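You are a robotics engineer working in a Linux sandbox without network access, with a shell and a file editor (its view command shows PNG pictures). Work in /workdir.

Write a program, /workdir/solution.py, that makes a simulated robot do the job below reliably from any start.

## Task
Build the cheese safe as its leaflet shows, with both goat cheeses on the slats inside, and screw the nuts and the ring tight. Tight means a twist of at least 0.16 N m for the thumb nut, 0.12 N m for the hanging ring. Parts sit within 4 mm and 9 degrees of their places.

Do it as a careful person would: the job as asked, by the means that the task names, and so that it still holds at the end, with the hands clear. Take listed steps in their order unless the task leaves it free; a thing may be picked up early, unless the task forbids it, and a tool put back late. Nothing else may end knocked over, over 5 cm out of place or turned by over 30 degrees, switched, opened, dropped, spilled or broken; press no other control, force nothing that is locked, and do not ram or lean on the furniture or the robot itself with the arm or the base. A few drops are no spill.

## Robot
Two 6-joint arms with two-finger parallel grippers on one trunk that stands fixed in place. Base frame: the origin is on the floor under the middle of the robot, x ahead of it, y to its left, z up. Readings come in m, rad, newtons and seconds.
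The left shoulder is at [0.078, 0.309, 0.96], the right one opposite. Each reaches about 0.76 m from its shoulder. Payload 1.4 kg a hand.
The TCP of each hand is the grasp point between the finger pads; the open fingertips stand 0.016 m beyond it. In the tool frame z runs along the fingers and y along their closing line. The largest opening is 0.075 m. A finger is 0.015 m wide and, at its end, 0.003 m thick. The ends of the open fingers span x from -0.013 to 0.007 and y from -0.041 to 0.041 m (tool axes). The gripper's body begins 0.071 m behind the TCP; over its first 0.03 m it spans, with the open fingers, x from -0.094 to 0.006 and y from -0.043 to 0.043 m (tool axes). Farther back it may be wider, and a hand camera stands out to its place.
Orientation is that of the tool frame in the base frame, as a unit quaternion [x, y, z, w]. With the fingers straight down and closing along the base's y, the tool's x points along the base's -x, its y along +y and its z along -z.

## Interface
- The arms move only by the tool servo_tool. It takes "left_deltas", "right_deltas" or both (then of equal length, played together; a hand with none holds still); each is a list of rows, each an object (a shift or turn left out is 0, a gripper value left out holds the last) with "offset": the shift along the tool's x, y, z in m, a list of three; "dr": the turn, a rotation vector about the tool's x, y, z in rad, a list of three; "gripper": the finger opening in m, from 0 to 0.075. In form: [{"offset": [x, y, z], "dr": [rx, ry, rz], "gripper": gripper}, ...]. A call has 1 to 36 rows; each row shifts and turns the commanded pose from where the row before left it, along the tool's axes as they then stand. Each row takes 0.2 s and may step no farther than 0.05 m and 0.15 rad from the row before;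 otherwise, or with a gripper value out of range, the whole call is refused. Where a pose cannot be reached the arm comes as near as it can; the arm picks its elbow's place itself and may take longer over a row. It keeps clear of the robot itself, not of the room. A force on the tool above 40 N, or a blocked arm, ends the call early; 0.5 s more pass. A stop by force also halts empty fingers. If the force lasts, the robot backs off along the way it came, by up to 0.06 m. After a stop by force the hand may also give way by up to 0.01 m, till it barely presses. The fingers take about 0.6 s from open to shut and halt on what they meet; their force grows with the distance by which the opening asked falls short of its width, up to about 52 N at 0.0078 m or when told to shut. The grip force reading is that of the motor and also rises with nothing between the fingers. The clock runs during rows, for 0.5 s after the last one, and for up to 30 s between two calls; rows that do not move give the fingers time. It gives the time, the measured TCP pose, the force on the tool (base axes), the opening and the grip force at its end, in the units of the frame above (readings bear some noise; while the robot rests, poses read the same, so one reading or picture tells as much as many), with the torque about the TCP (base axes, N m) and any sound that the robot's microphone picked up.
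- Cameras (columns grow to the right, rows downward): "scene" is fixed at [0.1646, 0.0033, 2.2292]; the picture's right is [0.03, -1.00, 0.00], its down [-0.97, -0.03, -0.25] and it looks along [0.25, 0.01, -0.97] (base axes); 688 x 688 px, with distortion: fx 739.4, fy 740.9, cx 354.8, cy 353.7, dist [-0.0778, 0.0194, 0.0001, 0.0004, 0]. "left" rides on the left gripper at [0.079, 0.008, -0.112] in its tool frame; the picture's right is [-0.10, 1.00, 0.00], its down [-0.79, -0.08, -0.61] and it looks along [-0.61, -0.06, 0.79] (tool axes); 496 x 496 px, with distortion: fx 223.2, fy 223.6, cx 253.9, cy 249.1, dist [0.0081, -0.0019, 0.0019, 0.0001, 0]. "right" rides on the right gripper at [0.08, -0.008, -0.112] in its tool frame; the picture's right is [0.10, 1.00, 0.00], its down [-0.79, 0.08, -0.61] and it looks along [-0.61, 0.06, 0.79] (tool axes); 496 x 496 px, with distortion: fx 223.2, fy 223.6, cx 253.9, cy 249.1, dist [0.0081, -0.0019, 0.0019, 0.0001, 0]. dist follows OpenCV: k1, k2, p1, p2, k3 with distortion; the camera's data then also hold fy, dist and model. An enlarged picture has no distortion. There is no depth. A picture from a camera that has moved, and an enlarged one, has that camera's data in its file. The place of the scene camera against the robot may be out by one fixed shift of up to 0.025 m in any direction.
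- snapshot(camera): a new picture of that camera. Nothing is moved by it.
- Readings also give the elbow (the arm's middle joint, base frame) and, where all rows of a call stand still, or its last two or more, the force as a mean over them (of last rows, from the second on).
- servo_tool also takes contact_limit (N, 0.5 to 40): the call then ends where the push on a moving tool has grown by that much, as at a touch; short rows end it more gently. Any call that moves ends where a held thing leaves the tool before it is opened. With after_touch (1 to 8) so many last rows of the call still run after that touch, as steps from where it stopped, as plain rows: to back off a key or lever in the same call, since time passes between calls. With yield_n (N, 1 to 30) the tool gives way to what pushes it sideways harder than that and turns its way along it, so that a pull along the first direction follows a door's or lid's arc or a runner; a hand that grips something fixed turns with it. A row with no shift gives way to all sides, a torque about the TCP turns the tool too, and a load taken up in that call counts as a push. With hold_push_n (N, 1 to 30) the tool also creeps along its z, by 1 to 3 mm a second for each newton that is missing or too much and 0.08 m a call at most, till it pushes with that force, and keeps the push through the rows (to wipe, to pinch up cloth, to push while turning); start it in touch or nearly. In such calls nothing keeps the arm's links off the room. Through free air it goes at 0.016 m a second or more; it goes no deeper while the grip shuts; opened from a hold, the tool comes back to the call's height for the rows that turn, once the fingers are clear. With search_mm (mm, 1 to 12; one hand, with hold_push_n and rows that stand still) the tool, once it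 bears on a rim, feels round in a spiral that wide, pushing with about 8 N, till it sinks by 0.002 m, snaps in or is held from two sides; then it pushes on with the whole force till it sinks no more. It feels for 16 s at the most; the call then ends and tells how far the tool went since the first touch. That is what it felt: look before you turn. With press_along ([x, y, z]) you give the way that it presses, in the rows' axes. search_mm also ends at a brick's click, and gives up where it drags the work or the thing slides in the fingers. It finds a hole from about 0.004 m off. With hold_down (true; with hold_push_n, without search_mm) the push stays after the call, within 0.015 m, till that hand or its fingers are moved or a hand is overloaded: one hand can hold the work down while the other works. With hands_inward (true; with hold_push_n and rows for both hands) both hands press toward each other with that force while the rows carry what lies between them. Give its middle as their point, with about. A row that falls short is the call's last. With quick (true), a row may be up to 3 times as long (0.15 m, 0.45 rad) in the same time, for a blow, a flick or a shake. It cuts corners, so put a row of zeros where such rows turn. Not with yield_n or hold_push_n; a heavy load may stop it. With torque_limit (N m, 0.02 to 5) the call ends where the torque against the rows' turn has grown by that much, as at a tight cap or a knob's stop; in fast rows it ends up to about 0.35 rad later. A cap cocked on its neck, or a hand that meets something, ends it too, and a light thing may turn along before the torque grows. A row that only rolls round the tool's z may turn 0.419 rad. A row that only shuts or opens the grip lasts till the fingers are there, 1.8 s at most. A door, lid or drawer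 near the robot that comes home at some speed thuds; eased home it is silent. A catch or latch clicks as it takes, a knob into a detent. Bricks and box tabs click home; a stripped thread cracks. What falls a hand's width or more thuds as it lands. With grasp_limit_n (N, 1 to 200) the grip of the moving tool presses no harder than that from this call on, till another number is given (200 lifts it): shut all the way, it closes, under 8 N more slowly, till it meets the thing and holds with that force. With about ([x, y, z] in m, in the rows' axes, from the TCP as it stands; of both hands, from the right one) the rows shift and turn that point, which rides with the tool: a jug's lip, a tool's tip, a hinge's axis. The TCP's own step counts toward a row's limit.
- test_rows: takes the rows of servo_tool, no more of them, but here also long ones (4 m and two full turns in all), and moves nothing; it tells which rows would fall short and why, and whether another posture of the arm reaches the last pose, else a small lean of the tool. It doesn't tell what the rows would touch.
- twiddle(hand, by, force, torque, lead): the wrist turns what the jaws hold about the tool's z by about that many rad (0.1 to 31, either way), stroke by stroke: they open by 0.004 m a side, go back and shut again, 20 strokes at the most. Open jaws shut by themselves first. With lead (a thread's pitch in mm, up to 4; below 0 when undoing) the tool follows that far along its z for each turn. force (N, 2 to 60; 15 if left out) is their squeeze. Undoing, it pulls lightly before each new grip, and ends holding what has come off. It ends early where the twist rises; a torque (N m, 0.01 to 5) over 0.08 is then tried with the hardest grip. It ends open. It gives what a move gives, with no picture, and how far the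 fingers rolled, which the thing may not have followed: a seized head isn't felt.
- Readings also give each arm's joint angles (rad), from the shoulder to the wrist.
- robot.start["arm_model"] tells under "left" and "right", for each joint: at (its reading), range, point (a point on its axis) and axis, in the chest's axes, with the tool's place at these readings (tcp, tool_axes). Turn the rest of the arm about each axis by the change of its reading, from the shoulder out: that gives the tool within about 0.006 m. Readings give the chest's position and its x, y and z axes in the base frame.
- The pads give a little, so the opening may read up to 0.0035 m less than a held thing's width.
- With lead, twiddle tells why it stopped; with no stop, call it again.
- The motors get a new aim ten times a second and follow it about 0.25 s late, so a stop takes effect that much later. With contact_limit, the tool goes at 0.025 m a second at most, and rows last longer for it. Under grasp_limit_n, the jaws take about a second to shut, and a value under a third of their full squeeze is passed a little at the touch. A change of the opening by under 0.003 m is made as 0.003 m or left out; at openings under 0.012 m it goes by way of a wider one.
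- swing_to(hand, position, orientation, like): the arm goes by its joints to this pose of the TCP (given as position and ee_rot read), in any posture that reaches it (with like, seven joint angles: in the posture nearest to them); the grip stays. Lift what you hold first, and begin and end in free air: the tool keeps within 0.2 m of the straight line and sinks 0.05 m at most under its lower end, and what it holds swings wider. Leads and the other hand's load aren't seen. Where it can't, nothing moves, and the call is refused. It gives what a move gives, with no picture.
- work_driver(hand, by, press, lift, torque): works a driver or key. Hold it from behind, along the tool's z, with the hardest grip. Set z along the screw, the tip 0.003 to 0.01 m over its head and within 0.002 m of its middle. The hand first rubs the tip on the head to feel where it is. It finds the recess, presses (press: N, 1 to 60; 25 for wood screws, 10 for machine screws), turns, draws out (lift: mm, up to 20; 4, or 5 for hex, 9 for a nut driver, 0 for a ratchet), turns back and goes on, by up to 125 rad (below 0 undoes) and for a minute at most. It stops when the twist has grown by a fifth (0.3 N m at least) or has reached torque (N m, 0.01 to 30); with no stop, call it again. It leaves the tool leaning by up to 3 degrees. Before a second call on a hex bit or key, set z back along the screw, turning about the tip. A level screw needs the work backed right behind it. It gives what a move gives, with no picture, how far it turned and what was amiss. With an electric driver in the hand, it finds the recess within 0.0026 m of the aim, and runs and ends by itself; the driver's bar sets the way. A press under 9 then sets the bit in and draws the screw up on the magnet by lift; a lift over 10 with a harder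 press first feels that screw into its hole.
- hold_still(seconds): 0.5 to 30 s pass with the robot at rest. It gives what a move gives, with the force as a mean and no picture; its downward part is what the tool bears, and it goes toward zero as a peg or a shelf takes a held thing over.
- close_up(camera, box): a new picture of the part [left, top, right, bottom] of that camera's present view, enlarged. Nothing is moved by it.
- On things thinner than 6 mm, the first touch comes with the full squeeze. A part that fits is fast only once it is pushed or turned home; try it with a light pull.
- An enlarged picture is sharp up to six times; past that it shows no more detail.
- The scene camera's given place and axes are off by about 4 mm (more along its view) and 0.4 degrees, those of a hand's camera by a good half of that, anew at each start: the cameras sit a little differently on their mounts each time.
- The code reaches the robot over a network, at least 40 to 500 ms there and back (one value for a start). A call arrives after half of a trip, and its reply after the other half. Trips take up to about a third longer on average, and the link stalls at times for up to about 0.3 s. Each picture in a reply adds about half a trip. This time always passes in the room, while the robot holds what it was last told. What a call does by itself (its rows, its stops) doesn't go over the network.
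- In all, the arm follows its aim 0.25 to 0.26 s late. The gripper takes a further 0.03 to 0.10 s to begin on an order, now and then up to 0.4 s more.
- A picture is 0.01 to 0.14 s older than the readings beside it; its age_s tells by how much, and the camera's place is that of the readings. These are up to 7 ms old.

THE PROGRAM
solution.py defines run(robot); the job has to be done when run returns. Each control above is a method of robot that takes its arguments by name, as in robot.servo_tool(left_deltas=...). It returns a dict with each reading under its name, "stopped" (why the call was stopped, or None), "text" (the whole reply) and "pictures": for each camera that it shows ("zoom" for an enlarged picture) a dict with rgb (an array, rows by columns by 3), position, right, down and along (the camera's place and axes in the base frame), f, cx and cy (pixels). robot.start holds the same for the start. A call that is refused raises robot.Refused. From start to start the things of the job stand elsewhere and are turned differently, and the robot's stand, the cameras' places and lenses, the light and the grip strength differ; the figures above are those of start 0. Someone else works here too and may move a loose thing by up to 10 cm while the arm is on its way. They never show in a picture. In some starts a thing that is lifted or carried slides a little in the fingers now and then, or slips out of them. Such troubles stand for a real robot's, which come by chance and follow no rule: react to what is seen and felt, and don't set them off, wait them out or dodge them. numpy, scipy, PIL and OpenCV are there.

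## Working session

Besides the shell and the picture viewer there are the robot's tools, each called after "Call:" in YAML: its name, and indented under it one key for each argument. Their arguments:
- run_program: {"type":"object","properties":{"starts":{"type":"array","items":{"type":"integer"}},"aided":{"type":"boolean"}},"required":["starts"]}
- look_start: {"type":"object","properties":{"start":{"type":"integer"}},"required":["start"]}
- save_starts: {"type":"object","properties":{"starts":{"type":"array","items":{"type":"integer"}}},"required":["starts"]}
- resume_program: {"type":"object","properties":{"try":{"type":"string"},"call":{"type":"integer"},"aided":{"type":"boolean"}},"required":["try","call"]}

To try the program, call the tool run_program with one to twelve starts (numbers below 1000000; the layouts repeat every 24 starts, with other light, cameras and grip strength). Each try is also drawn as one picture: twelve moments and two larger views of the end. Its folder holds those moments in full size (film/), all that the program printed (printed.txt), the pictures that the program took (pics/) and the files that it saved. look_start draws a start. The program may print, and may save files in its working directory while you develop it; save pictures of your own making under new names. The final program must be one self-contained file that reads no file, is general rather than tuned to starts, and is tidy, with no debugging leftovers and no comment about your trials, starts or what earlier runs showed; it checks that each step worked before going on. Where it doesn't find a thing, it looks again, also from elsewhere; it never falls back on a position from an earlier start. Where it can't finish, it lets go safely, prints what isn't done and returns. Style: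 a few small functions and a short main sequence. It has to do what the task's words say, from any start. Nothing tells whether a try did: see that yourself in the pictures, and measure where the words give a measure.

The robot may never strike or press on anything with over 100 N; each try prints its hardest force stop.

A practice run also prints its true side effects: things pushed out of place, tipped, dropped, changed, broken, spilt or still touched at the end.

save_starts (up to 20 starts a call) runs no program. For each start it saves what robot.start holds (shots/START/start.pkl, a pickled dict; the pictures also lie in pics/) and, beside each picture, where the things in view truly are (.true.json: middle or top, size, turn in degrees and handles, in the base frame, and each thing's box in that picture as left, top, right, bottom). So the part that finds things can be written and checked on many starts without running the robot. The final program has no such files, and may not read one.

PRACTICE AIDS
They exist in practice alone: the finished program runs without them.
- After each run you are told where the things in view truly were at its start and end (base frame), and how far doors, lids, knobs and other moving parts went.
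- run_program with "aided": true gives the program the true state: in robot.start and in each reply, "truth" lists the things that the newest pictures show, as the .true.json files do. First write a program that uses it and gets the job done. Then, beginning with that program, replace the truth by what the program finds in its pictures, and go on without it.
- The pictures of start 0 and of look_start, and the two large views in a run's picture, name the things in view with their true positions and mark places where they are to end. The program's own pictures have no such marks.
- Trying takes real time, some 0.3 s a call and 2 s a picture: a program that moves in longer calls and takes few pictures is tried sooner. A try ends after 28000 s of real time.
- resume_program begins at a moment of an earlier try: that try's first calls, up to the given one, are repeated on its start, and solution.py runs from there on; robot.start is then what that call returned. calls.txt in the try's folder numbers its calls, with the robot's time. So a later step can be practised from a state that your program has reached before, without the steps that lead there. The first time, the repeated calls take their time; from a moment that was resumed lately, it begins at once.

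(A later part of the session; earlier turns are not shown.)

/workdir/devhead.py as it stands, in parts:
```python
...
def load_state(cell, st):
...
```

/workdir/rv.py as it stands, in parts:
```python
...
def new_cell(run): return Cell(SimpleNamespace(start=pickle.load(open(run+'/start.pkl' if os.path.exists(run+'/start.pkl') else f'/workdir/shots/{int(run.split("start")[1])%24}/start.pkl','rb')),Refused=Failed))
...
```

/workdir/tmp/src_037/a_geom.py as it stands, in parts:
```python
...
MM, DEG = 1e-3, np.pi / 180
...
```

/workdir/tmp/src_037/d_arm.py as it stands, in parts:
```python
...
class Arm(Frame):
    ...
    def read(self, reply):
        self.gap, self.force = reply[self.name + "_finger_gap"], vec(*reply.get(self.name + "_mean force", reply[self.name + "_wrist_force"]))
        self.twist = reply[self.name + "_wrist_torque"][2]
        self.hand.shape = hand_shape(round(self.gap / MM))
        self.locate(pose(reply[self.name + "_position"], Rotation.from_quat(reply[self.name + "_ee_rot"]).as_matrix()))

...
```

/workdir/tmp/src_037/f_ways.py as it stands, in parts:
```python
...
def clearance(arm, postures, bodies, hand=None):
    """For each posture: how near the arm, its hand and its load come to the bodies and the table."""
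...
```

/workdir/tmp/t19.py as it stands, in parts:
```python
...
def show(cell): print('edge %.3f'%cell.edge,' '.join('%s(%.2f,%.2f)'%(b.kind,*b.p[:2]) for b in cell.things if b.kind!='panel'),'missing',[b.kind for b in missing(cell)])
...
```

```bash
cd /workdir; cat src/e_find.py src/i_survey.py; cat devhead.py
```

```text
# ---------------------------------------------------------------- finding parts

def resting(kind, *turns):
    """How a part lies on the table after these turns, against a flat frame under its middle."""
    shape, T = SHAPES[kind], functools.reduce(np.matmul, [turn(v) for v in turns], np.eye(4))
    return shifted(T, -np.r_[carry(T, shape.middle)[:2], carry(T, shape.corners)[:, 2].min()])


# For each kind: its colour, and its ways to lie with the turns to try (step and span, in degrees).
LOOKS = dict(
    roof=(BLUE, [(resting("roof"), 5, 90)]),
    base=(WOOD, [(resting("base"), 5, 90)]),
    rack=(WOOD, [(resting("rack"), 5, 180)]),
    leaflet=(PAPER, [(resting("leaflet", -48 * DEG * EZ), 6, 100)]),
    post=(BLUE, [(resting("post"), 18, 360), (resting("post", np.pi / 2 * EY), 8, 180)]),
    cheese=(CREAM, [(resting("cheese"), 360, 360), (resting("cheese", np.pi / 2 * EY), 15, 180)]),
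    slat=(WOOD, [(resting("slat"), 4, 180)]),
    nut=(BRASS, [(resting("nut"), 360, 360), (resting("nut", np.pi / 2 * EY), 30, 360), (resting("nut", np.pi * EY), 360, 360)]),
    ring=(DARK, [(resting("ring", -106.2 * DEG * EX), 15, 360), (resting("ring"), 20, 180)]),
    panel=(WOOD, [(resting("panel", np.pi / 2 * EX), 6, 180)]))
# Moves after which a part looks much the same.
VARIANTS = dict(base=np.array([np.eye(4), turn(np.pi / 2 * EZ)]), rack=np.array([pose((0, y, 0)) for y in (0, 0.05, -0.05)]))


def on_table(shift_mm, turn_deg):
    return spread(vec(shift_mm, shift_mm, 0.25), vec(0.2, 0.2, turn_deg))


def table_bounds(view, bodies):
    """How far ahead of the robot the table begins, and where it ends to the right and to the left."""
    def beginning(points, level):
        """The number of the column of points in which the table's colour begins; hidden points don't count."""
        pixels = view.project(points)
        shown = view.inside(pixels) & (cast(robot, view.T[:3, 3], view.rays(pixels))[2].reshape(pixels.shape[:2]) < 0)
        columns = zip(view.colours(view.sample(pixels))[..., TABLE].T, shown.T)
        share = np.array([np.percentile(like[seen], 65) if seen.sum() > 5 else -1 for like, seen in columns])
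        return np.cumsum(np.where(share < 0, -0.01, share - level * np.percentile(share, 85))).argmin()

    def grid(xs, ys):
        return np.stack(np.meshgrid(xs, ys, TABLE_Z), -1)[:, :, 0]

    robot, xs, ys = [body for body in bodies if body.kind == "robot"], np.arange(0.1, 0.6, MM), np.arange(0.75, 0.3, -3 * MM)
    ends = [side * ys[beginning(grid(np.arange(0.38, 0.85, 0.01), side * ys).swapaxes(0, 1), 0.7)] for side in SIGNS]
    return xs[beginning(grid(xs, np.arange(ends[0] + 0.02, ends[1] - 0.02, 0.005)), 0.8)], *ends


def unexplained(cell, view, colour):
    """For each pixel: how much it has this colour without a known body being the reason, and whether one covers it."""
    bodies = cell.bodies()
    _, _, colours, owners = render(view, bodies, 2)
    opaque = np.array([body.kind in ("robot", "leaflet") for body in bodies] + [False])[owners]
    reason = opaque | (owners >= 0) & ((colours == colour) | (colours == OTHER))

    def grown(mask, by):
        return cv2.dilate(cv2.resize(mask.astype(np.uint8), (view.size,) * 2), np.ones((by, by))) > 0

    return view.like[..., colour].astype(np.float32) * ~grown(reason, 3), grown(owners >= 0, 1)


def template(view, shape, T, colour):
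    """Pixel offsets on a shape and just round it, from the pixel of its middle."""
    centre, corners = view.project(carry(T, shape.middle)), view.project(carry(T, shape.corners))
    step = max(np.sqrt(np.prod(np.ptp(corners, axis=0))) / 28, 1.0)
    grid = np.stack(np.meshgrid(*[np.arange(a - 3 * step, b + 3 * step, step) for a, b in zip(corners.min(0), corners.max(0))]), -1)
    depth, colours = shape.cast(carry(inverse(T), view.T[:3, 3]), view.rays(grid) @ T[:3, :3])
    on = (np.isfinite(depth) & (colours == colour)).reshape(grid.shape[:2])
    around = (cv2.dilate(on.astype(np.uint8), np.ones((5, 5))) > 0) & ~np.isfinite(depth).reshape(on.shape)
    return [np.round(grid[mask] - centre).astype(int) for mask in (on, around)]


def proposals(cell, view, kind):
    """Poses at which a part of this kind would explain the picture's colours, the best first."""
    (colour, rests), shape, found = LOOKS[kind], SHAPES[kind], []
    like, covered = unexplained(cell, view, colour)
    tile = view.size // (8 if shape.reach < 0.1 else 4)
    inner, plain = np.where(covered, np.maximum(like, 0.35), like), np.uint8(like > 0.6)

    def mean(picture, pixels):
        return cv2.remap(picture, pixels.astype(np.int16), None, cv2.INTER_NEAREST, borderMode=cv2.BORDER_REPLICATE).mean(1)

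    for (rest, step, span), corner in itertools.product(rests, itertools.product(range(0, view.size, tile), repeat=2)):
        height = TABLE_Z + carry(rest, shape.middle)[2]
        spot = view.on_level(vec(*corner) + tile / 2, height)[0]
        if not (0.05 < spot[0] < 1.15 and abs(spot[1]) < 0.85):
            continue
        size = view.scale(spot) * np.sort(shape.high - shape.low)[1]
        seeds = corner + np.stack(np.meshgrid(*[np.arange(0, tile, max(int(size / 16), 2))] * 2), -1).reshape(-1, 2)
        about = seeds[:, None] + RANDOM.normal(0, size / 4, (24, 2)).astype(int)
        seeds = seeds[(mean(like, about) > 0.42) | (mean(plain, about) > 0.2)]
        for yaw in np.arange(0, span, step) * DEG if len(seeds) else ():
            on, around = template(view, shape, flat(*spot[:2], yaw) @ rest, colour)
            scores = mean(inner, seeds[:, None] + on) - mean(like, seeds[:, None] + around)
            odds = 1.0 if rest is rests[0][0] else 0.8
            found.append((scores.max() * odds, flat(*view.on_level(seeds[scores.argmax()], height)[0, :2], yaw) @ rest))
    kept = []
    for score, T in sorted(found, key=lambda entry: -entry[0]):
        new = all(np.abs(difference(T, other) / spread(20, 40)).max() > 1 for _, other in kept)
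        if score > 0.22 and len(kept) < 12 and new and cell.edge - 0.06 < T[0, 3] < 1.05:
            kept.append((score, T))
    return kept


def try_pose(cell, view, body, T, leaning):
    """Fits a body that is not known yet from one guess. Gives the merit and the filter's state, and undoes the fit."""
    belief, bodies, before, results = cell.belief, cell.bodies() + [body], cell.belief.state(), []
    belief.put(body, T, None, on_table(3 + 70 * body.shape.reach, 5) + leaning)
    belief.nudge(rough_step(belief, [view], [body], bodies, alone=True))
    for rough in body.T @ VARIANTS.get(body.kind, np.eye(4)[None]):
        belief.restore(before)
        belief.put(body, rough, None, spread(20, 3) if body.kind == "leaflet" else on_table(40, 12) + leaning)
        pairs, body.grooves = fit(belief, [view], [body], bodies, 3 * MM + 0.05 * body.shape.reach), np.zeros(4)
        if body.kind == "post" and read_grooves(belief, view, body, bodies):
            belief.loosen(body, on_table(5, 10) + leaning / 2)
            pairs = fit(belief, [view], [body], bodies, 3 * MM)
        results.append(((merit(pairs, [view], body, bodies) or 0) * stands_free(body, body.T, cell.things), belief.state()))
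    belief.restore(before)
    return best_of(results)


def best_of(results):
    return max(results, key=lambda result: result[0])


def confirm(cell, camera, body, T, least):
    """Fits a body to a close picture round a proposed pose; it stays there if edges and colours agree."""
    view = camera.zoom(carry(T, body.shape.corners * 1.15))
    score, state = try_pose(cell, view, body, T, 0)
    if 0.55 < score < 1.35:
        middle = carry(T, body.shape.middle)
        near = [other for _, other in proposals(cell, view, body.kind) if np.linalg.norm(carry(other, body.shape.middle) - middle) < 0.025]
        score, state = best_of([(score, state)] + [try_pose(cell, view, body, other, 0) for other in near[:4]])
        if 0.75 < score < 1.25:
            leaning = [try_pose(cell, view, body, other, spread((0, 0, 3), (5, 5, 0))) for other in [T] + near[:2]]
            score, state = best_of([(score, state)] + [(other - 0.15, state) for other, state in leaning])
    trace("confirm", body.kind, round(score, 2))
    if score > least:
        cell.belief.restore(state)
    return score > least


def stands_free(body, T, others):
    """Whether a body at this pose would leave the others their room."""
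    depths = [other.shape.distance(carry(inverse(other.T) @ T, body.shape.skin)) for other in others]
    return all((depth < 1.5 * MM).mean() < 0.3 and (depth < -MM).mean() < 0.15 for depth in depths)


def find(cell, view, missing, least=1.27):
    """Looks in one picture for the bodies that are missing, the plainest first; those that fit with this merit join the known ones."""
    for plain, kind in itertools.product((0.55, 0.25), LOOKS):
        wanted, refused = [body for body in missing if body.kind == kind and body not in cell.things], 0
        for score, T in proposals(cell, view, kind) if wanted else ():
            if wanted and score > plain - 2 * SHAPES[kind].reach and refused < 3 and stands_free(wanted[-1], T, cell.things):
                if confirm(cell, view.camera, wanted[-1], T, least if kind in SEATS else 1.08):
                    cell.things.append(wanted.pop())
                else:
                    refused += 1
                trace("find", kind, round(score, 2))


# ---------------------------------------------------------------- taking stock

TABLE_CORNERS = np.array([(x, y, TABLE_Z) for x in (0.15, 1.0) for y in (-0.7, 0.65)])


def missing(cell):
    return [body for body in cell.stock if body not in cell.things]


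def find_safe(cell):
    """Checks that the safe stands where it stood, and looks for it round that place if it does not."""
    view = cell.scene.zoom(carry(cell.base.T, cell.base.shape.corners * 1.2), 0.17)
    cell.belief.loosen(cell.base, on_table(3, 1.5) * (1, 1, 0, 0, 0, 1))
    if not cell.settle([view], cell.safe, together=True):
        view = cell.scene.zoom(carry(cell.base.T, cell.base.shape.corners * (2.2, 2.2, 1)))
        guesses = [shifted(cell.base.T, (x, y, 0)) for x, y in itertools.product((-0.06, 0, 0.06), repeat=2)]
        if not cell.relocate([view], cell.safe, guesses, on_table(25, 10)):
            raise Failed("the safe is not found")


def ways_to_lie(part, place, level):
    return [flat(*place[:2], yaw_of(part.T) + yaw * DEG, level) @ rest for rest, step, span in LOOKS[part.kind][1] for yaw in range(0, span, max(step, 45))]


def find_on_table(cell):
    find(cell, cell.scene.zoom(TABLE_CORNERS), missing(cell), 1.08)


def try_guesses(cell, part, points, guesses, doubt):
    """A missing part joins the known ones if it fits the scene round these points from one of the guesses."""
    cell.things.append(part)
    if not cell.relocate([cell.scene.zoom(points, 0.17)], [part], guesses, doubt):
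        cell.things.remove(part)


def find_in_rack(cell):
    """Looks for missing panels in the rack's slots, where they may lean."""
    for panel in [part for part in missing(cell) if part.kind == "panel" and part.seat is None]:
        guesses = [slot @ turn(lean * DEG * EX) for slot in cell.slots for lean in (0, 7, -7)]
        try_guesses(cell, panel, [carry(slot, panel.shape.corners) for slot in cell.slots], guesses, spread((8, 1, 1), (3, 1, 2)))


def find_on_safe(cell):
    """Looks for the parts that were last on the safe or over it: near that place, at several levels and turned about."""
    for part in missing(cell):
        if part.kind in SEATS and np.abs(carry(inverse(cell.base.T), part.p)[:2]).max() < 0.12:
            below = part.p + vec(0, 0, 0.02) + 0.01 * np.array([*CORNERS, 0 * EZ])
            levels = {round(point[2] - cast(cell.things, point, -EZ[None])[0][0], 2) for point in below}
            guesses = [part.T] + [T for level in levels for T in ways_to_lie(part, part.p, level)]
            try_guesses(cell, part, part.p + 0.09 * np.array(CORNERS), guesses, spread((12, 12, 4), (5, 5, 12)))


def inspect(cell, part):
    """Finds out by a look from the side how a part lies that has turned up. Tells whether it is there at all."""
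    middle, cameras = carry(part.T, part.shape.middle), [cell.scene]
    points = middle + (part.shape.reach + 0.01) * unit(RANDOM.normal(size=(30, 3)) * (1, 1, 0.5))
    for arm in sorted(cell.arms, key=lambda arm: -arm.side * middle[1]):
        posture = None if arm.held else viewpoint(cell, arm, np.maximum(points, (-9, -9, middle[2])), 0.18 + part.shape.reach, middle - cell.scene.p)
        if posture is not None and len(cameras) == 1:
            cell.travel(arm, posture)
            cameras.insert(0, arm.camera)
    views, part.merit = [camera.zoom(points, 0.17 if camera is cell.scene else 0.3) for camera in cameras], 0
    if cell.settle(views, [part]) and part.merit > 1.45 and part.kind != "nut":
        return True
    guesses = [part.T] + ways_to_lie(part, middle, TABLE_Z + max(table_gaps(part.shape, part.T), 0))
    return cell.relocate(views, [part], guesses, spread((6, 6, 2), (4, 4, 15)), least=1.22)


def look_round(cell, arm, spot, rise=0.1):
    """A wide look at a spot of the table with a hand's camera: it tells the arm's errors and shows hidden parts."""
    posture = viewpoint(cell, arm, spot + 0.08 * np.array(CORNERS) + rise * EZ, 0.3, lowest=0.22)
    if posture is None:
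        return
    cell.travel(arm, posture)
    view, bodies = arm.camera.zoom(spot, 1.0), cell.bodies()
    if arm.camera.white is None:
        arm.camera.white = table_white(view, bodies)
    subjects = [body for body in cell.things if in_view(view, body) and body.kind != "leaflet"]
    if subjects and cell.settle([view], subjects, together=True):
        for post in cell.loose("post"):
            read_grooves(cell.belief, view, post, bodies)
        find(cell, view, missing(cell))


def search(cell):
    """Looks for missing parts with the hands' cameras: where they last were, then all over the table."""
    wanted = [body for body in missing(cell) if body.kind != "leaflet"]
    spots = [body.p * (1, 1, 0) for body in wanted if body.p.any()]
    spots += [vec(cell.edge + x, y, 0) for y in (-0.1, 0.1, -0.3, 0.3, -0.52, 0.5) for x in (0.06, 0.26, 0.44)]
    for spot in spots:
        if any(body not in cell.things for body in wanted) and not any(arm.held for arm in cell.arms):
            look_round(cell, cell.arms[int(spot[1] < 0)], spot + TABLE_Z * EZ, 0.03)


def find_missing(cell):
    """Tries one way after another to find what is missing, and inspects each loose part that turns up."""
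    for way in (find_in_rack, find_on_table, find_on_safe, search):
        if wanted := missing(cell):
            way(cell)
        for part in [part for part in wanted if part in cell.things and part.kind in SEATS and seat_of(cell, part) is None]:
            if not inspect(cell, part):
                cell.things.remove(part)
        for arm in cell.arms:
            cell.park(arm)


def unfinished(cell):
    """The parts that are in no hand and belong to a step which is not done."""
    return [part for part in cell.things if part.kind in undone(cell) and part.parent not in cell.arms and not part.tight]


def take_stock(cell):
    """With the arms out of the way, checks that each thing is in its place and finds those that are not."""
    for arm in cell.arms:
        cell.park(arm)
    if cell.base not in cell.things:
        return
    find_safe(cell)
    for part in unfinished(cell):
        if not (part.merit and cell.settle([cell.scene.zoom(carry(part.T, part.shape.corners), 0.17)], [part])):
            cell.things.remove(part)
            trace("gone", part.kind, part.p * 1e3)
    find_missing(cell)
    cell.things += [part for part in missing(cell) if part.seat is not None]
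    for part in unfinished(cell):
        part.merit = 2.0
        note_seated(cell, part)


def first_survey(cell):
    """Finds all things in the scene picture, and checks them with the hands' cameras."""
    for arm in cell.arms:
        cell.park(arm)
    view = cell.scene.zoom(TABLE_CORNERS)
    cell.scene.white = table_white(view, cell.bodies())
    cell.measure_table(view)
    find(cell, view, missing(cell))
    for arm in cell.arms:
        for ahead, aside in ((0.25, 0.1), (0.15, 0.35), (0.2, -0.05)):
            look_round(cell, arm, vec(cell.edge + ahead, aside * arm.side, TABLE_Z))
        cell.park(arm)
    cell.measure_table(view)
    find_missing(cell)
    if not (cell.loose("base") and cell.loose("rack")):
        raise Failed("the base or the rack is not found")
    cell.unpack_rack()
    return True


import pickle, time, os, sys, traceback
np.set_printoptions(precision=1, suppress=True, linewidth=170)
class Counted:
    def __init__(s, robot, n=0): s.r, s.n, s.t, s.truth = robot, n, 0, None; s.start, s.Refused = robot.start, robot.Refused
    def __getattr__(s, name):
        def call(**k):
            r = getattr(s.r, name)(**k); s.n += 1; s.t = r.get('time_s', s.t); s.last = r
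            if r.get('truth'): s.truth = r['truth']
            return r
        return call
DEV = SimpleNamespace(robot=None, t0=time.time(), log=None, cell=None)
def dev_overlay(view, bodies, allb):
    im = np.ascontiguousarray(view.rgb).copy()
    for b in bodies:
        if not len(b.shape.marks) or not in_view(view, b): continue
        n, pix, nor, s = visible_marks(view, b, allb)
        for u, nn in zip(pix, nor):
            t = np.array([nn[1], -nn[0]]) * 1.5
            cv2.line(im, tuple(int(v * 16) for v in u - t), tuple(int(v * 16) for v in u + t), (0, 255, 0), 1, cv2.LINE_AA, 4)
    return im
def dump_state(cell):
    fr = cell.belief.frames; num = lambda f: None if f is None else fr.index(f)
    return dict(P=cell.belief.P.copy(), edge=cell.edge, ends=cell.ends, things=[num(b) for b in cell.things], kept=[b.T for b in cell.kept_free],
        frames=[dict(local=f.local, parent=num(f.parent), kind=getattr(f, 'kind', None), held=num(getattr(f, 'held', None)), nominal=getattr(f, 'nominal', None),
                     **{k: getattr(f, k) for k in ('seat', 'merit', 'grooves', 'white', 'errors', 'read_q', 'reading', 'aim', 'gap', 'width', 'force', 'tight', 'turns', 'mishaps') if hasattr(f, k)}) for f in fr])
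def load_state(cell, st):
    B = cell.belief
    while len(B.frames) < len(st['frames']):
        cell.stock.append(B.add(Body('panel', np.eye(4)), spread(1, 1)))
        for b in cell.stock:
            if b.kind == 'rack': b.shape = EMPTY_RACK
    fr = B.frames; get = lambda k: None if k is None else fr[k]
    if len(st['P']) != len(B.P):
        F = []
        for f, d in zip(fr, st['frames']):
            if isinstance(f, Arm):
                M = np.r_[np.eye(24), -f.shoulder_terms[:, :24]]; d['errors'] = M @ d['errors']; F.append(M)
            else: F.append(np.eye(6))
        F = block_diag(*F); st['P'] = F @ st['P'] @ F.T
    B.P = st['P'].copy(); cell.floor.local = flat(st['edge'], 0); cell.edge = st['edge']; cell.ends = st.get('ends', (-.7, .5)); cell.things = [fr[k] for k in st['things']]
    cell.kept_free = [Body('room', T, shape=KEPT_FREE) for T in st['kept']]
    for f, d in zip(fr, st['frames']):
        vars(f).update({k: v for k, v in d.items() if k not in ('parent', 'held', 'kind', 'nominal')}); f.parent = get(d['parent'])
        if isinstance(f, Camera): f.nominal = d['nominal']
        if isinstance(f, Arm):
            f.held = get(d['held']); f.terms = f.error_terms(f.read_q); f.hand.shape = hand_shape(round(f.gap / MM)); f.nudge(0)
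def trace(tag, *a):
    if DEV.robot is None: return
    n = DEV.robot.n
    if DEV.log is None: DEV.log = open('log.txt', 'w'); os.makedirs('dbg', exist_ok=True)
    def fmt(x): return '%.3g' % x if isinstance(x, (float, np.floating)) else str(x)
    if tag == 'sent':
        rows, r = a
        a = [f"{arm.name[0]}{len(o)} F{np.round(arm.force).astype(int)} g{arm.gap*1e3:.1f}" for arm, o in rows.items()] + [r['stopped'] or '']
        extra = [l for l in r['text'].split('\n') if 'sound' in l.lower() or 'hear' in l.lower() or 'micro' in l.lower() or 'reach' in l.lower()]
        a += extra
    if tag == 'before':
        pickle.dump((dump_state(a[0]), [v.camera.name for v in a[1]], [a[0].belief.frames.index(b) for b in a[2]]), open(f'dbg/pre{n}.pkl', 'wb')); return
    if tag == 'look':
        cell, views, subjects, scores, widen = a; allb = cell.bodies()
        ims = [cv2.resize(dev_overlay(v, cell.things, allb), (496, 496), interpolation=cv2.INTER_AREA) for v in views]
        cv2.imwrite(f'dbg/{n:04d}{"w" * os.path.exists(f"dbg/{n:04d}.jpg")}.jpg', np.hstack(ims)[..., ::-1])
        a = ['+'.join(v.camera.name[0] for v in views)] + ['%s %.2f' % (b.kind, -1 if s is None else s) for b, s in zip(subjects, scores)][:8] + ['W'] * widen
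    if tag == 'trouble':
        pickle.dump(dump_state(DEV.cell), open(f'dbg/trouble{n}.pkl', 'wb'))
        if not a[0].startswith('Failed'): DEV.log.write(traceback.format_exc())
    if tag == 'step':
        pickle.dump(dump_state(a[0]), open(f'dbg/step{n}.pkl', 'wb')); a = a[1:]
    line = '%d t%.0f r%.0f %s %s' % (n, DEV.robot.t, time.time() - DEV.t0, tag, ' '.join(map(fmt, a)))
    DEV.log.write(line + '\n'); DEV.log.flush()
    DEV.troubles = getattr(DEV, 'troubles', []) + [a[0]] * (tag == 'trouble')
    if tag == 'end' or tag == 'trouble' and len(DEV.troubles) <= 7: print(line[:130])
    if tag == 'trouble' and (len(DEV.troubles) > 22 or DEV.troubles[-5:] == [a[0]] * 5): raise RuntimeError('dev abort')
```

```bash
cd /workdir; awk '$1>=1075 && $1<=1135' runs/037_start177/log.txt | cut -c1-220 | head -90
```

```text
1075 t2148 r3525 sent r3 F[ 0 -2 -2] g5.2 
1076 t2152 r3530 sent r16 F[-5 -2  7] g5.3 
1078 t2152 r3535 look r+l panel 1.16 base 1.40
1078 t2152 r3538 look r+l panel 1.13 base 1.43
1078 t2152 r3540 look r+l panel 1.38
1078 t2152 r3541 look r+l panel 1.20
1078 t2152 r3543 look r+l panel 0.93
1078 t2152 r3544 look r+l panel 0.97
1078 t2152 r3547 look r+l panel 0.96
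1078 t2152 r3549 look r+l panel 0.94
1078 t2152 r3551 look r+l panel 0.90
1078 t2152 r3553 look r+l panel 0.85
1078 t2152 r3554 look r+l panel 0.82
1078 t2152 r3556 look r+l panel 0.76
1078 t2152 r3558 look r+l panel 0.81
1078 t2152 r3560 look r+l panel 0.78
1078 t2152 r3562 look r+l panel 0.70
1078 t2152 r3564 look r+l panel 0.71
1078 t2152 r3566 look r+l panel 0.64
1078 t2152 r3567 look r+l panel 0.65
1078 t2152 r3568 look r+l panel 1.05
1078 t2152 r3569 look r+l panel 0.82
1078 t2152 r3570 look r+l panel 1.21
1078 t2152 r3571 look r+l panel 1.25
1078 t2152 r3573 look r+l panel 1.20
1078 t2152 r3577 look r+l panel 1.05
1078 t2152 r3581 look r+l panel 0.96
1078 t2152 r3584 look r+l panel 0.91
1078 t2152 r3587 look r+l panel 0.97
1078 t2152 r3588 look r+l panel 1.01
1078 t2152 r3588 relocated panel 1.36 1.2 0.782 0.811 0.757 0.783 0.702 0.653 0.623 0.563 0.605 0.576 0.496 0.512 0 0.447 0.847 0.615 0 0 1.11 0.966 0.815 0.749 0 0
1078 t2152 r3590 look r+l panel 1.35 base 1.41
1078 t2152 r3590 lowered panel -0.001 [ 5.   2.4 15.8 -1.5 -1.2  3.3] [-5.1 -2.1  7.3]
1079 t2184 r3621 sent r4 F[ 4  2 -4] g5.3 
1081 t2184 r3624 look r+l panel 1.06 base 1.01
1081 t2184 r3626 look r+l panel 1.37 base 1.01
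1081 t2184 r3626 shifted panel
1081 t2184 r3628 look r+l panel 1.39 base 1.27
1081 t2184 r3628 shifted base
1081 t2184 r3628 line up [-0.1 -0.   7.4 -1.8 -1.1  1.5]
1082 t2191 r3634 sent r3 F[ 1  1 -5] g5.2 
1084 t2191 r3637 look r+l panel 1.35 base 1.12
1084 t2191 r3638 look r+l panel 1.32 base 1.20
1084 t2191 r3638 line up [ 0.6 -1.1  0.9 -0.9 -0.5  0.3]
1085 t2196 r3642 sent r3 F[ 4  4 -3] g5.2 
1087 t2196 r3646 look r+l panel 1.34 base 1.14
1087 t2196 r3646 line up [ 1.  -1.9 -0.1 -0.8 -0.2  0.2]
1088 t2200 r3649 sent r3 F[ 2  3 -2] g5.2 
1089 t2204 r3653 sent r16 F[-3 -1  5] g5.3 
1091 t2204 r3656 look r+l panel 1.61 base 1.10
1091 t2204 r3656 lowered panel -0.001 [ 2.3 -1.5 11.2 -0.4 -1.1  0.4] [-2.7 -1.4  5.3]
1092 t2208 r3659 sent r5 F[ 2  0 -3] g5.2 
1094 t2208 r3664 look r+l panel 1.36 base 1.14
1094 t2208 r3666 look r+l panel 1.33 base 1.10
1094 t2208 r3670 look r+l panel 1.27
1094 t2208 r3672 look r+l panel 1.32
1094 t2208 r3673 look r+l panel 0.99
1094 t2208 r3675 look r+l panel 1.03
1094 t2208 r3677 look r+l panel 1.08
1094 t2208 r3678 look r+l panel 0.79
1094 t2208 r3679 look r+l panel 0.98
1094 t2208 r3680 look r+l panel 0.92
1094 t2208 r3682 look r+l panel 0.84
1094 t2208 r3683 look r+l panel 0.70
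1094 t2208 r3684 look r+l panel 1.13
1094 t2208 r3685 look r+l panel 0.86
1094 t2208 r3687 look r+l panel 0.81
1094 t2208 r3689 look r+l panel 0.83
1094 t2208 r3692 look r+l panel 0.93
1094 t2208 r3693 look r+l panel 0.86
1094 t2208 r3695 look r+l panel 0.90
1094 t2208 r3697 look r+l panel 0.67
1094 t2208 r3699 look r+l panel 1.17
1094 t2208 r3700 look r+l panel 1.01
1094 t2208 r3702 look r+l panel 1.12
1094 t2208 r3703 look r+l panel 1.07
1094 t2208 r3704 look r+l panel 0.99
1094 t2208 r3706 look r+l panel 0.87
1094 t2208 r3707 look r+l panel 0.97
1094 t2208 r3708 look r+l panel 0.93
1094 t2208 r3708 relocated panel 1.25 1.31 0.795 0.857 0.916 0.628 0.784 0.717 0.643 0.502 0.933 0.658 0.608 0.634 0.732 0.657 0.704 0.47 1.11 0.927 1.03 0.977 0.838 0.712 0.82 0.775
1094 t2208 r3708 line up [-2.2  1.5  1.1  0.   0.3  0.2]
1095 t2240 r3736 sent r3 F[ 2  0 -3] g5.2 
1097 t2240 r3739 look r+l panel 1.31 base 1.16
1097 t2240 r3739 line up [-1.9  1.2  0.2  0.2  0.2  0.3]
1098 t2244 r3741 sent r3 F[ 4  3 -3] g5.2 
1100 t2244 r3744 look r+l panel 1.31 base 1.13
1100 t2244 r3744 line up [-1.8  1.3 -0.4  0.1  0.2  0.2]
1101 t2247 r3747 sent r3 F[ 3  0 -3] g5.2 
1102 t2251 r3752 sent r16 F[-8 -1 16] g5.3 
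```

```bash
cd /workdir; awk '$1<=292' runs/037_start163/log.txt | grep -v "confirm\|find " | cut -c1-200 | grep -n "leg\|step\|trouble\|post" | head -90
```

```text
4:24 t41 r135 look l roof 1.83 base 1.60 rack 1.61 post 1.68 post -1.00 post -1.00 slat 1.72 nut -1.00
6:26 t45 r139 look l roof 1.65 base 1.51 rack -1.00 post -1.00 post -1.00 post -1.00 cheese 1.85 slat 1.39
8:28 t49 r144 look l base 1.61 rack 1.67 post 1.77 post 1.60 post 1.53 slat 1.80 nut -1.00 nut -1.00
11:31 t63 r152 look r roof 1.69 base 1.57 rack 1.53 post 1.73 post 1.79 post -1.00 cheese 0.54 slat 1.68
13:33 t66 r158 look r base 1.51 rack 1.53 post 1.76 post 1.72 nut 1.77 nut -1.00 post 1.69
15:35 t71 r164 look r roof 1.69 base 1.55 rack -1.00 post 1.77 post 1.77 post 1.80 cheese 1.47 slat 1.75
17:36 t79 r167 step first_survey ['slat']
18:36 t79 r167 step surveyed []
19:36 t79 r168 leg cheese left False 0.9 pitch 0 0
40:51 t107 r199 step bring_base ['slat']
41:51 t107 r201 leg post left False 0.1 pitch 22 22
43:53 t112 r204 look l post 1.84
46:55 t115 r207 look l post 1.81
49:57 t116 r209 look l post 1.84
55:63 t126 r217 look l+s post 1.72
56:63 t126 r221 look l+s post 1.72
60:67 t132 r226 look l post 1.76
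61:67 t132 r229 look l post 1.76
62:67 t132 r229 step bring_base ['slat']
63:67 t132 r234 leg nut left False 1.6 pitch 0 0
93:82 t156 r258 step bring_base ['slat']
94:82 t156 r264 leg nut right False 1.6 pitch 0 0
121:96 t188 r294 step bring_base ['slat']
122:96 t188 r297 leg ring right False 1 pitch 1 1
141:110 t216 r328 step bring_base ['slat']
171:135 t257 r384 step bring_base ['slat']
172:135 t257 r384 step bring_base ['slat']
173:135 t257 r388 step fetch_awkward ['slat']
174:135 t257 r388 step laid out [463.8   0.6 740.3]
175:135 t257 r391 leg slat left True 1.8 pitch 7 8
207:158 t303 r447 step build ['slat']
208:158 t303 r450 leg slat left True 1.9 pitch 22 22
235:178 t342 r493 step build ['slat']
236:178 t342 r494 leg slat left True 1.9 pitch 15 15
274:203 t389 r556 step build ['slat']
275:203 t389 r558 leg slat left False 4.2 pitch 52 52
300:220 t420 r586 step build ['slat']
301:220 t420 r587 leg slat left True 2.1 pitch 23 22
353:239 t475 r736 step build ['cheese']
354:239 t475 r747 leg cheese left True 1 pitch 0 0
410:262 t546 r946 step build ['cheese']
411:262 t546 r951 leg cheese left True 1.1 pitch 30 30
472:287 t621 r1210 step build ['post']
473:287 t621 r1211 leg post left True 0.8 pitch 60 60
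475:289 t628 r1214 look l post 0.09
476:289 t628 r1217 look l post 0.10
477:290 t628 r1218 look l post 0.09
478:290 t628 r1220 look l post 0.10
479:290 t628 r1220 trouble Failed('the post is not where it should be')
```

```bash
cd /workdir; awk '$1>=67 && $1<=290' runs/037_start163/log.txt | grep -v "confirm\|find " | cut -c1-150 | grep "sent l\|trouble\|step" | awk '{printf "%s | ", $0} NR%3==0{print ""}' | cut -c1-260; ls runs/037_start163 runs/037_start163/film
```

```text
67 t132 r229 step bring_base ['slat'] | 68 t140 r237 sent l20 F[-1  2  0] g37.2  | 70 t142 r239 sent l4 F[0 0 1] g37.2  | 
72 t143 r241 sent l3 F[-1  1  1] g37.2  | 74 t145 r242 sent l2 F[0 0 0] g22.4  | 75 t146 r243 sent l5 F[ 2 -1 -2] g22.4  | 
76 t150 r245 sent l13 F[1 1 0] g22.4  | 79 t154 r254 sent l6 F[0 0 2] g22.4  | 80 t155 r255 sent l1 F[-3  0  1] g34.3  | 
81 t156 r255 sent l4 F[ 3  0 -1] g34.3  | 82 t156 r258 step bring_base ['slat'] | 83 t164 r267 sent l23 F[0 0 0] g34.3  | 
96 t188 r294 step bring_base ['slat'] | 110 t216 r328 step bring_base ['slat'] | 111 t224 r331 sent l30 F[-1  0  0] g31.5  | 
113 t226 r334 sent l4 F[-1  0  1] g31.5  | 115 t228 r338 sent l3 F[-3  0  0] g31.5  | 117 t230 r341 sent l3 F[-3  1  0] g31.5  | 
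124 t242 r353 sent l2 F[-3  0  0] g5.2 r2 F[-3 -1  0] g5.5  | 125 t246 r355 sent l15 F[ 5 -1  1] g5.2 r15 F[4 1 2] g5.5  | 129 t250 r369 sent l3 F[ 3 -1  0] g5.2 r3 F[4 2 0] g5.5  | 
133 t254 r383 sent l1 F[ 3 -1 -1] g22.4 r1 F[ 3  1 -1] g22.4  | 134 t255 r383 sent l5 F[ 0  0 -2] g22.4  | 135 t257 r384 step bring_base ['slat'] | 
135 t257 r384 step bring_base ['slat'] | 135 t257 r388 step fetch_awkward ['slat'] | 135 t257 r388 step laid out [463.8   0.6 740.3] | 
137 t269 r395 sent l21 F[-3 -1  0] g27.3  | 139 t271 r397 sent l5 F[-1 -1  1] g27.3  | 141 t273 r401 sent l2 F[0 0 0] g10.9  | 
142 t275 r402 sent l5 F[ 1  0 -2] g10.9  | 143 t282 r411 sent l23 F[0 0 1] g10.9  | 147 t292 r428 sent l3 F[-1  1  1] g10.9  | 
150 t294 r433 sent l3 F[-4  3  0] g10.9  | 153 t299 r439 sent l16 F[-1  1  2] g10.9  | 156 t301 r445 sent l1 F[0 0 1] g22.9  | 
157 t303 r445 sent l4 F[-1  1 -1] g22.9  | 158 t303 r447 step build ['slat'] | 160 t313 r453 sent l15 F[-1  0  1] g26.8  | 
162 t316 r458 sent l5 F[0 0 1] g26.8  | 164 t318 r462 sent l2 F[-2  1  1] g10.9  | 165 t320 r463 sent l6 F[ 0  0 -1] g10.9  | 
166 t324 r466 sent l18 F[-3  2  0] g10.9  | 170 t334 r480 sent l3 F[-2  2  1] g10.9  | 173 t339 r486 sent l16 F[ 1 -1  3] g10.9  | 
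176 t341 r490 sent l1 F[0 0 1] g22.9  | 177 t342 r491 sent l4 F[ 0  0 -2] g22.9  | 178 t342 r493 step build ['slat'] | 
180 t352 r498 sent l12 F[-4  0  0] g26.8  | 182 t355 r504 sent l4 F[ 4  0 -1] g26.8  | 184 t357 r506 sent l4 F[0 0 0] g26.8  | 
186 t359 r511 sent l4 F[ 2  1 -1] g26.8  | 188 t362 r516 sent l4 F[ 3  1 -1] g26.8  heard: thud | 189 t363 r517 sent l2 F[0 0 0] g10.9  heard: thud, thud | 
190 t365 r518 sent l5 F[ 0  0 -2] g10.9  | 191 t370 r524 sent l19 F[-3  3  0] g10.9  | 195 t380 r542 sent l3 F[-3  3  1] g10.9  | 
198 t385 r548 sent l16 F[-3  2  0] g10.9  | 201 t388 r553 sent l1 F[ 2 -2  0] g22.9  | 202 t389 r554 sent l4 F[ 3 -2 -1] g22.9  | 
203 t389 r556 step build ['slat'] | 205 t402 r563 sent l21 F[0 0 0] g26.8  | 207 t405 r567 sent l5 F[-1  0  1] g26.8  | 
209 t406 r571 sent l3 F[-4 -1  1] g26.8  | 211 t408 r572 sent l3 F[-5 -2  1] g26.8  | 212 t409 r572 sent l2 F[2 1 0] g10.7  | 
213 t411 r573 sent l6 F[ 0  0 -1] g10.7  | 214 t414 r575 sent l11 F[ 2  2 -2] g10.7  | 217 t418 r582 sent l6 F[0 0 1] g10.7  | 
218 t419 r582 sent l1 F[0 0 1] g22.6  | 219 t420 r583 sent l4 F[ 2  1 -3] g22.6  | 220 t420 r586 step build ['slat'] | 
221 t423 r587 sent l7 F[-2 -2  1] g26.8  | 223 t425 r589 sent l5 F[0 0 2] g26.8  | 225 t427 r594 sent l2 F[-1  0  1] g10.9  | 
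226 t429 r594 sent l6 F[ 0  0 -2] g10.9  | 227 t436 r601 sent l26 F[-1  2  0] g10.9  | 231 t467 r723 sent l3 F[0 0 1] g10.9  | 
234 t472 r730 sent l16 F[ 3 -3  3] g10.9  | 237 t474 r734 sent l1 F[ 1 -1  1] g22.9  | 238 t475 r735 sent l4 F[ 0  0 -1] g22.9  | 
239 t475 r736 step build ['cheese'] | 241 t486 r751 sent l13 F[1 0 1] g70.7  | 243 t489 r753 sent l5 F[-2  0  1] g70.7  | 
245 t491 r755 sent l2 F[-1  0  1] g55.1  | 246 t493 r756 sent l6 F[ 2  0 -3] g55.1  | 247 t501 r760 sent l35 F[0 1 0] g55.1  | 
251 t538 r929 sent l3 F[ 1 -1  0] g55.1  | 254 t540 r933 sent l3 F[-4  3 -1] g55.1  | 257 t542 r937 sent l3 F[ 3 -3  2] g55.1  | 
260 t545 r943 sent l1 F[0 0 0] g67.1  | 261 t546 r944 sent l4 F[-1  0 -1] g67.1  | 262 t546 r946 step build ['cheese'] | 
264 t558 r955 sent l22 F[0 0 0] g71.2  | 266 t561 r960 sent l5 F[-1  0  1] g71.2  | 268 t563 r963 sent l3 F[0 0 1] g71.2  | 
270 t566 r965 sent l2 F[-1  0  1] g54.3  | 271 t568 r966 sent l5 F[ 0  0 -3] g54.3  | 272 t574 r973 sent l23 F[0 0 0] g54.3  | 
276 t611 r1180 sent l3 F[-2  1  0] g54.3  | 279 t614 r1190 sent l3 F[-1  2  0] g54.3  | 282 t616 r1198 sent l3 F[ 2 -1  3] g54.3  | 
285 t619 r1206 sent l1 F[0 0 0] g66.3  | 286 t621 r1207 sent l4 F[ 0  0 -1] g66.3  | 287 t621 r1210 step build ['post'] | 
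288 t628 r1213 sent l26 F[1 0 1] g41.3  | 290 t628 r1220 trouble Failed('the post is not where it should be') | 
runs/037_start163:
calls.txt
dbg
film
film.png
log.txt
pics
printed.txt
solution.py
start.pkl

runs/037_start163/film:
00_0s.png
01_57s.png
02_101s.png
03_173s.png
04_250s.png
05_397s.png
06_566s.png
07_845s.png
08_989s.png
09_1233s.png
10_1448s.png
11_1762s.png
```

```bash
cd /workdir; cat dbg.sh; cat tmp/t19.py; awk '$1>=1020 && $1<=1076' runs/037_start177/log.txt | grep -v "look r+l panel [0-9.]*$" | cut -c1-200 | head -70
```

```text
#!/bin/bash
# dbg.sh run cols n1 n2 ... -> tmp/a.png from overlay jpgs
cd /workdir; python3 - "$@" <<'P'
import sys,cv2,numpy as np,glob
run,cols=sys.argv[1],int(sys.argv[2]); T=[]
for n in sys.argv[3:]:
    r=run
    if ':' in n: r,n=n.split(':')
    im=cv2.imread(f'runs/{r}/dbg/{int(n.rstrip("w")):04d}{"w"*n.endswith("w")}.jpg')
    for k in range(im.shape[1]//496):
        t=im[:,k*496:k*496+496].copy(); cv2.putText(t,n,(5,22),0,.7,(0,255,255),2); T.append(t)
T+=[T[0]*0]*(-len(T)%cols)
cv2.imwrite('tmp/a.png',np.vstack([np.hstack(T[i:i+cols]) for i in range(0,len(T),cols)]))
P
exec(open('/workdir/rv.py').read())
def st(run,n,tag='trouble'):
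    run=f'/workdir/runs/{run}'; cell=new_cell(run); load_state(cell,pickle.load(open(f'{run}/dbg/{tag}{n}.pkl','rb'))); return cell
def show(cell): print('edge %.3f'%cell.edge,' '.join('%s(%.2f,%.2f)'%(b.kind,*b.p[:2]) for b in cell.things if b.kind!='panel'),'missing',[b.kind for b in missing(cell)])
if __name__=='__main__':
  cell=st('022_start31',161); show(cell); goal=work_place(cell,cell.base.p[1])
  for arm in cell.arms:
        rod = max(CORNERS, key=lambda corner: cell.base.T[:3, :3] @ corner @ (-1, arm.side, 0)) * 78.1 * MM + 0.112 * EZ
        tools = np.array([heading_pose(carry(cell.base.T, rod), -arm.side * heading * DEG, pitch * DEG) @ pose(-6 * MM * EZ) for heading in range(25, 80, 8) for pitch in range(0, 60, 6)])
        holds = inverse(cell.base.T) @ tools
        ways = arm.posture(np.array([shifted(tools, HOVER * EZ), tools, goal @ holds]))
        ok=leeway(ways).min(0)>.0225; print(arm.name,ok.sum())
        for b in cell.things+[cell.chest]:
            if b is cell.base: continue
            c=np.minimum(*[clearance(arm,p,[b],hand_shape(25)) for p in ways[1:]])
            if (c[ok]<.001).any(): print('  ',b.kind,b.p[:2].round(2).tolist(),(c[ok]<.001).sum())
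  cell=st('022_start47',93); show(cell); print(cell.base.p*1e3,[(b.kind,(b.p[:2]*1e3).tolist()) for b in in_the_way(cell,work_place(cell,cell.base.p[1]))])
1020 t2024 r3340 look r+l panel 1.65 base 1.37
1020 t2024 r3340 line up [ 0.8  0.1 -2.2 -0.  -0.1  0.2]
1021 t2030 r3343 sent r16 F[-1  0 -1] g5.2 
1023 t2030 r3346 look r+l panel 1.64 base 1.34
1023 t2030 r3346 lowered panel 0.094 [-0.4 -0.3 -1.1 -0.2 -0.2  0.1] [-1.  -0.3 -0.9]
1024 t2034 r3348 sent r8 F[0 0 1] g5.2 
1026 t2034 r3353 look r+l panel 1.69 base 1.23
1026 t2034 r3353 lowered panel 0.05 [ 0.1 -0.5  0.  -0.2 -0.3  0.1] [-0.4  0.3  0.8]
1027 t2038 r3355 sent r8 F[-2  0  4] g5.2 
1029 t2038 r3363 look r+l panel 1.51 base 1.32
1029 t2038 r3365 look r+l panel 1.48 base 1.32
1029 t2038 r3365 lowered panel -0.001 [ 1.2 -0.8  1.2 -0.2 -0.1  0.1] [-2.1 -0.4  4.5]
1030 t2043 r3368 sent r1 F[0 0 0] g17.2 
1031 t2045 r3369 sent r4 F[ 0  0 -1] g17.2 
1032 t2045 r3370 look r panel 1.55 base 1.24
1032 t2045 r3370 seated panel [ 0.1 -0.2  0.1 -0.1 -0.  -0.1]
1032 t2045 r3370 step build ['panel']
1032 t2045 r3370 leg panel right True 0.3 pitch 45 45
1033 t2049 r3372 sent r12 F[-4  0  0] g21.2 
1034 t2049 r3372 look r panel 1.21
1034 t2049 r3373 look r panel 1.36
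1034 t2049 r3373 shifted panel
1034 t2049 r3373 line up [-0.   1.1 -0.3 -0.6 -0.2 -0.4]
1035 t2052 r3374 sent r4 F[-2  0  1] g21.2 
1036 t2052 r3374 look r panel 1.24
1036 t2052 r3375 look r panel 1.27
1036 t2052 r3375 line up [-0.5 -0.6 -0.3  0.1 -0.1 -0.2]
1037 t2054 r3375 sent r2 F[-3  0  0] g5.2 
1038 t2056 r3377 sent r6 F[ 0  0 -2] g5.2 
1039 t2063 r3380 sent l30 F[ 0 -2 -2] g37.2 
1040 t2068 r3383 sent r20 F[-1 -1 -1] g5.2 
1041 t2073 r3386 sent l22 F[-1 -1  0] g37.2 
1043 t2073 r3389 look r+l panel 1.56 base 1.43
1043 t2073 r3390 look r+l panel 1.56 base 1.43
1043 t2073 r3390 line up [ 1.3  1.6  6.3  0.2 -0.  -0.4]
1044 t2078 r3392 sent r3 F[ 0 -1 -1] g5.2 
1046 t2078 r3395 look r+l panel 1.55 base 1.45
1046 t2078 r3395 line up [ 1.   0.1  2.2 -0.   0.1 -0.2]
1047 t2081 r3397 sent r3 F[2 2 0] g5.2 
1049 t2081 r3399 look r+l panel 1.57 base 1.40
1049 t2081 r3399 line up [ 2.3  1.1  1.8  0.1 -0.1 -0.2]
1050 t2084 r3400 sent r3 F[-2 -3 -2] g5.2 
1052 t2084 r3403 look r+l panel 1.60 base 1.41
1052 t2084 r3403 line up [ 1.5  0.   0.2 -0.1  0.  -0.1]
1053 t2088 r3405 sent r3 F[-1 -1 -1] g5.2 
1055 t2088 r3407 look r+l panel 1.62 base 1.38
1055 t2088 r3407 line up [ 1.4 -0.1  0.  -0.1  0.1 -0.1]
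1056 t2091 r3408 sent r3 F[ 0 -1 -1] g5.2 
1057 t2095 r3412 sent r16 F[-2 -3 -1] g5.2 
1059 t2095 r3415 look r+l panel 1.59 base 1.41
1059 t2095 r3415 lowered panel 0.094 [-1.4  0.8  1.3  0.2 -0.1  0.3] [-1.6 -2.6 -0.9]
1060 t2099 r3418 sent r8 F[-2 -2  0] g5.2 
1062 t2099 r3421 look r+l panel 1.59 base 1.40
1062 t2099 r3421 lowered panel 0.05 [-1.2  0.1  0.7  0.1 -0.2  0.2] [-1.6 -1.7  0.5]
1063 t2104 r3424 sent r8 F[-3 -2 10] g5.2 
1065 t2104 r3427 look r+l panel 1.14 base 1.44
1065 t2104 r3430 look r+l panel 1.49 base 1.41
1065 t2104 r3430 shifted panel
1065 t2104 r3430 lowered panel -0.001 [ 0.3  1.3 14.5 -1.9  1.6  1.8] [-2.8 -2.  10.5]
1066 t2109 r3434 sent r4 F[ 2  0 -3] g5.2 
1068 t2109 r3437 look r+l panel 1.39 base 1.38
1068 t2109 r3486 relocated panel 1.27 1.33 0.913 0.86 0.927 0.754 0.649 0.722 0.71 0.693 0.772 0.635 0.639 0.676 0.587 0.542 0.564 0.535 1 0.99 1.07 0.975 0.718 0.852 0.698 0.887
1068 t2109 r3486 line up [ 0.8 -2.4  5.6 -0.  -0.5 -1. ]
1069 t2141 r3513 sent r3 F[ 3  3 -3] g5.2 
1071 t2141 r3516 look r+l panel 1.38 base 1.32
1071 t2141 r3516 line up [ 0.8 -2.9  3.2 -0.3 -0.4 -0.9]
1072 t2145 r3519 sent r3 F[ 2  0 -4] g5.2 
1074 t2145 r3522 look r+l panel 1.31 base 1.30
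1074 t2145 r3522 line up [ 0.9 -2.9  2.4 -0.5 -0.1 -0.8]
1075 t2148 r3525 sent r3 F[ 0 -2 -2] g5.2 
```

```bash
cd /workdir; export OMP_NUM_THREADS=1 OPENBLAS_NUM_THREADS=1; awk '$1>=178 && $1<=191' runs/037_start163/log.txt | cut -c1-150; cat > tmp/t50.py <<'E'
exec(open('/workdir/tmp/t19.py').read().split("if __name__")[0])
for n in (179,181,183,185,187):
    try: s=pickle.load(open(f'/workdir/runs/037_start163/dbg/pre{n}.pkl','rb'))
    except Exception as e: print(n,e); continue
    cell=new_cell('/workdir/runs/037_start163'); load_state(cell,s[0]); arm=cell.arms[0]
    if n==181: show(cell)
    print(n,arm.p*1e3,arm.q/DEG,[(b.kind,round(clearance(arm,arm.q[None],[b])[0]*1e3,1)) for b in cell.things if b.kind=='post'])
E
python3 tmp/t50.py; ./dbg.sh 037_start163 3 181 183 185 187 67 
```

```text
178 t342 r493 look l slat 1.76 base 1.60
178 t342 r493 seated slat [ 1.2  0.6 -0.3  0.2 -0.   0. ]
178 t342 r493 step build ['slat']
178 t342 r494 leg slat left True 1.9 pitch 15 15
179 t349 r497 sent r27 F[0 0 0] g22.4 
180 t352 r498 sent l12 F[-4  0  0] g26.8 
181 t352 r500 look l slat 0.12
181 t352 r503 look l slat 1.27
181 t352 r503 shifted slat
181 t352 r503 line up [18.7 15.1 -4.5  0.1  0.3  0.4]
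182 t355 r504 sent l4 F[ 4  0 -1] g26.8 
183 t355 r505 look l slat 1.19
183 t355 r505 line up [-0.4  2.4 -1.5  0.1 -0.1 -0.3]
184 t357 r506 sent l4 F[0 0 0] g26.8 
185 t357 r507 look l slat 1.04
185 t357 r510 look l slat 1.30
185 t357 r510 shifted slat
185 t357 r510 line up [19.6  0.5 -4.   0.   0.2 -0.3]
186 t359 r511 sent l4 F[ 2  1 -1] g26.8 
187 t359 r512 look l slat 1.12
187 t359 r515 look l slat 1.61
187 t359 r515 shifted slat
187 t359 r515 line up [25.1 -2.7 -7.7 -0.2 -0.   0.3]
188 t362 r516 sent l4 F[ 3  1 -1] g26.8  heard: thud
189 t363 r517 sent l2 F[0 0 0] g10.9  heard: thud, thud
190 t365 r518 sent l5 F[ 0  0 -2] g10.9 
191 t370 r524 sent l19 F[-3  3  0] g10.9 
179 [Errno 2] No such file or directory: '/workdir/runs/037_start163/dbg/pre179.pkl'
edge 0.366 roof(0.68,0.24) base(0.46,0.00) rack(0.67,-0.27) leaflet(0.93,-0.06) post(0.43,0.38) post(0.50,-0.18) post(0.50,-0.32) cheese(0.44,0.21) slat(0.46,0.05) slat(0.46,0.02) slat(0.69,0.44) slat(0.50,0.34) nut(0.48,-0.13) nut(0.47,-0.37) nut(0.47,0.28) ring(0.43,-0.40) post(0.56,-0.36) cheese(0.51,0.44) nut(0.47,-0.48) missing []
181 [502.  338.8 803.4] [  4.8  42.3  87.4  35.7  -4.2 -15. ] [('post', np.float64(20.3)), ('post', np.float64(30.0)), ('post', np.float64(30.0)), ('post', np.float64(30.0))]
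183 [479.2 346.  801.6] [  6.   38.4  94.8  32.4  -3.8 -13.4] [('post', np.float64(7.4)), ('post', np.float64(30.0)), ('post', np.float64(30.0)), ('post', np.float64(30.0))]
185 [478.9 346.7 764.2] [  6.1  42.6  97.4  25.4  -3.7 -13.2] [('post', np.float64(-5.6)), ('post', np.float64(6.9)), ('post', np.float64(6.9)), ('post', np.float64(6.9))]
187 [458.5 340.7 762.1] [  5.8  39.4 103.9  22.2  -3.4 -14. ] [('post', np.float64(-13.5)), ('post', np.float64(4.8)), ('post', np.float64(4.8)), ('post', np.float64(4.8))]
```

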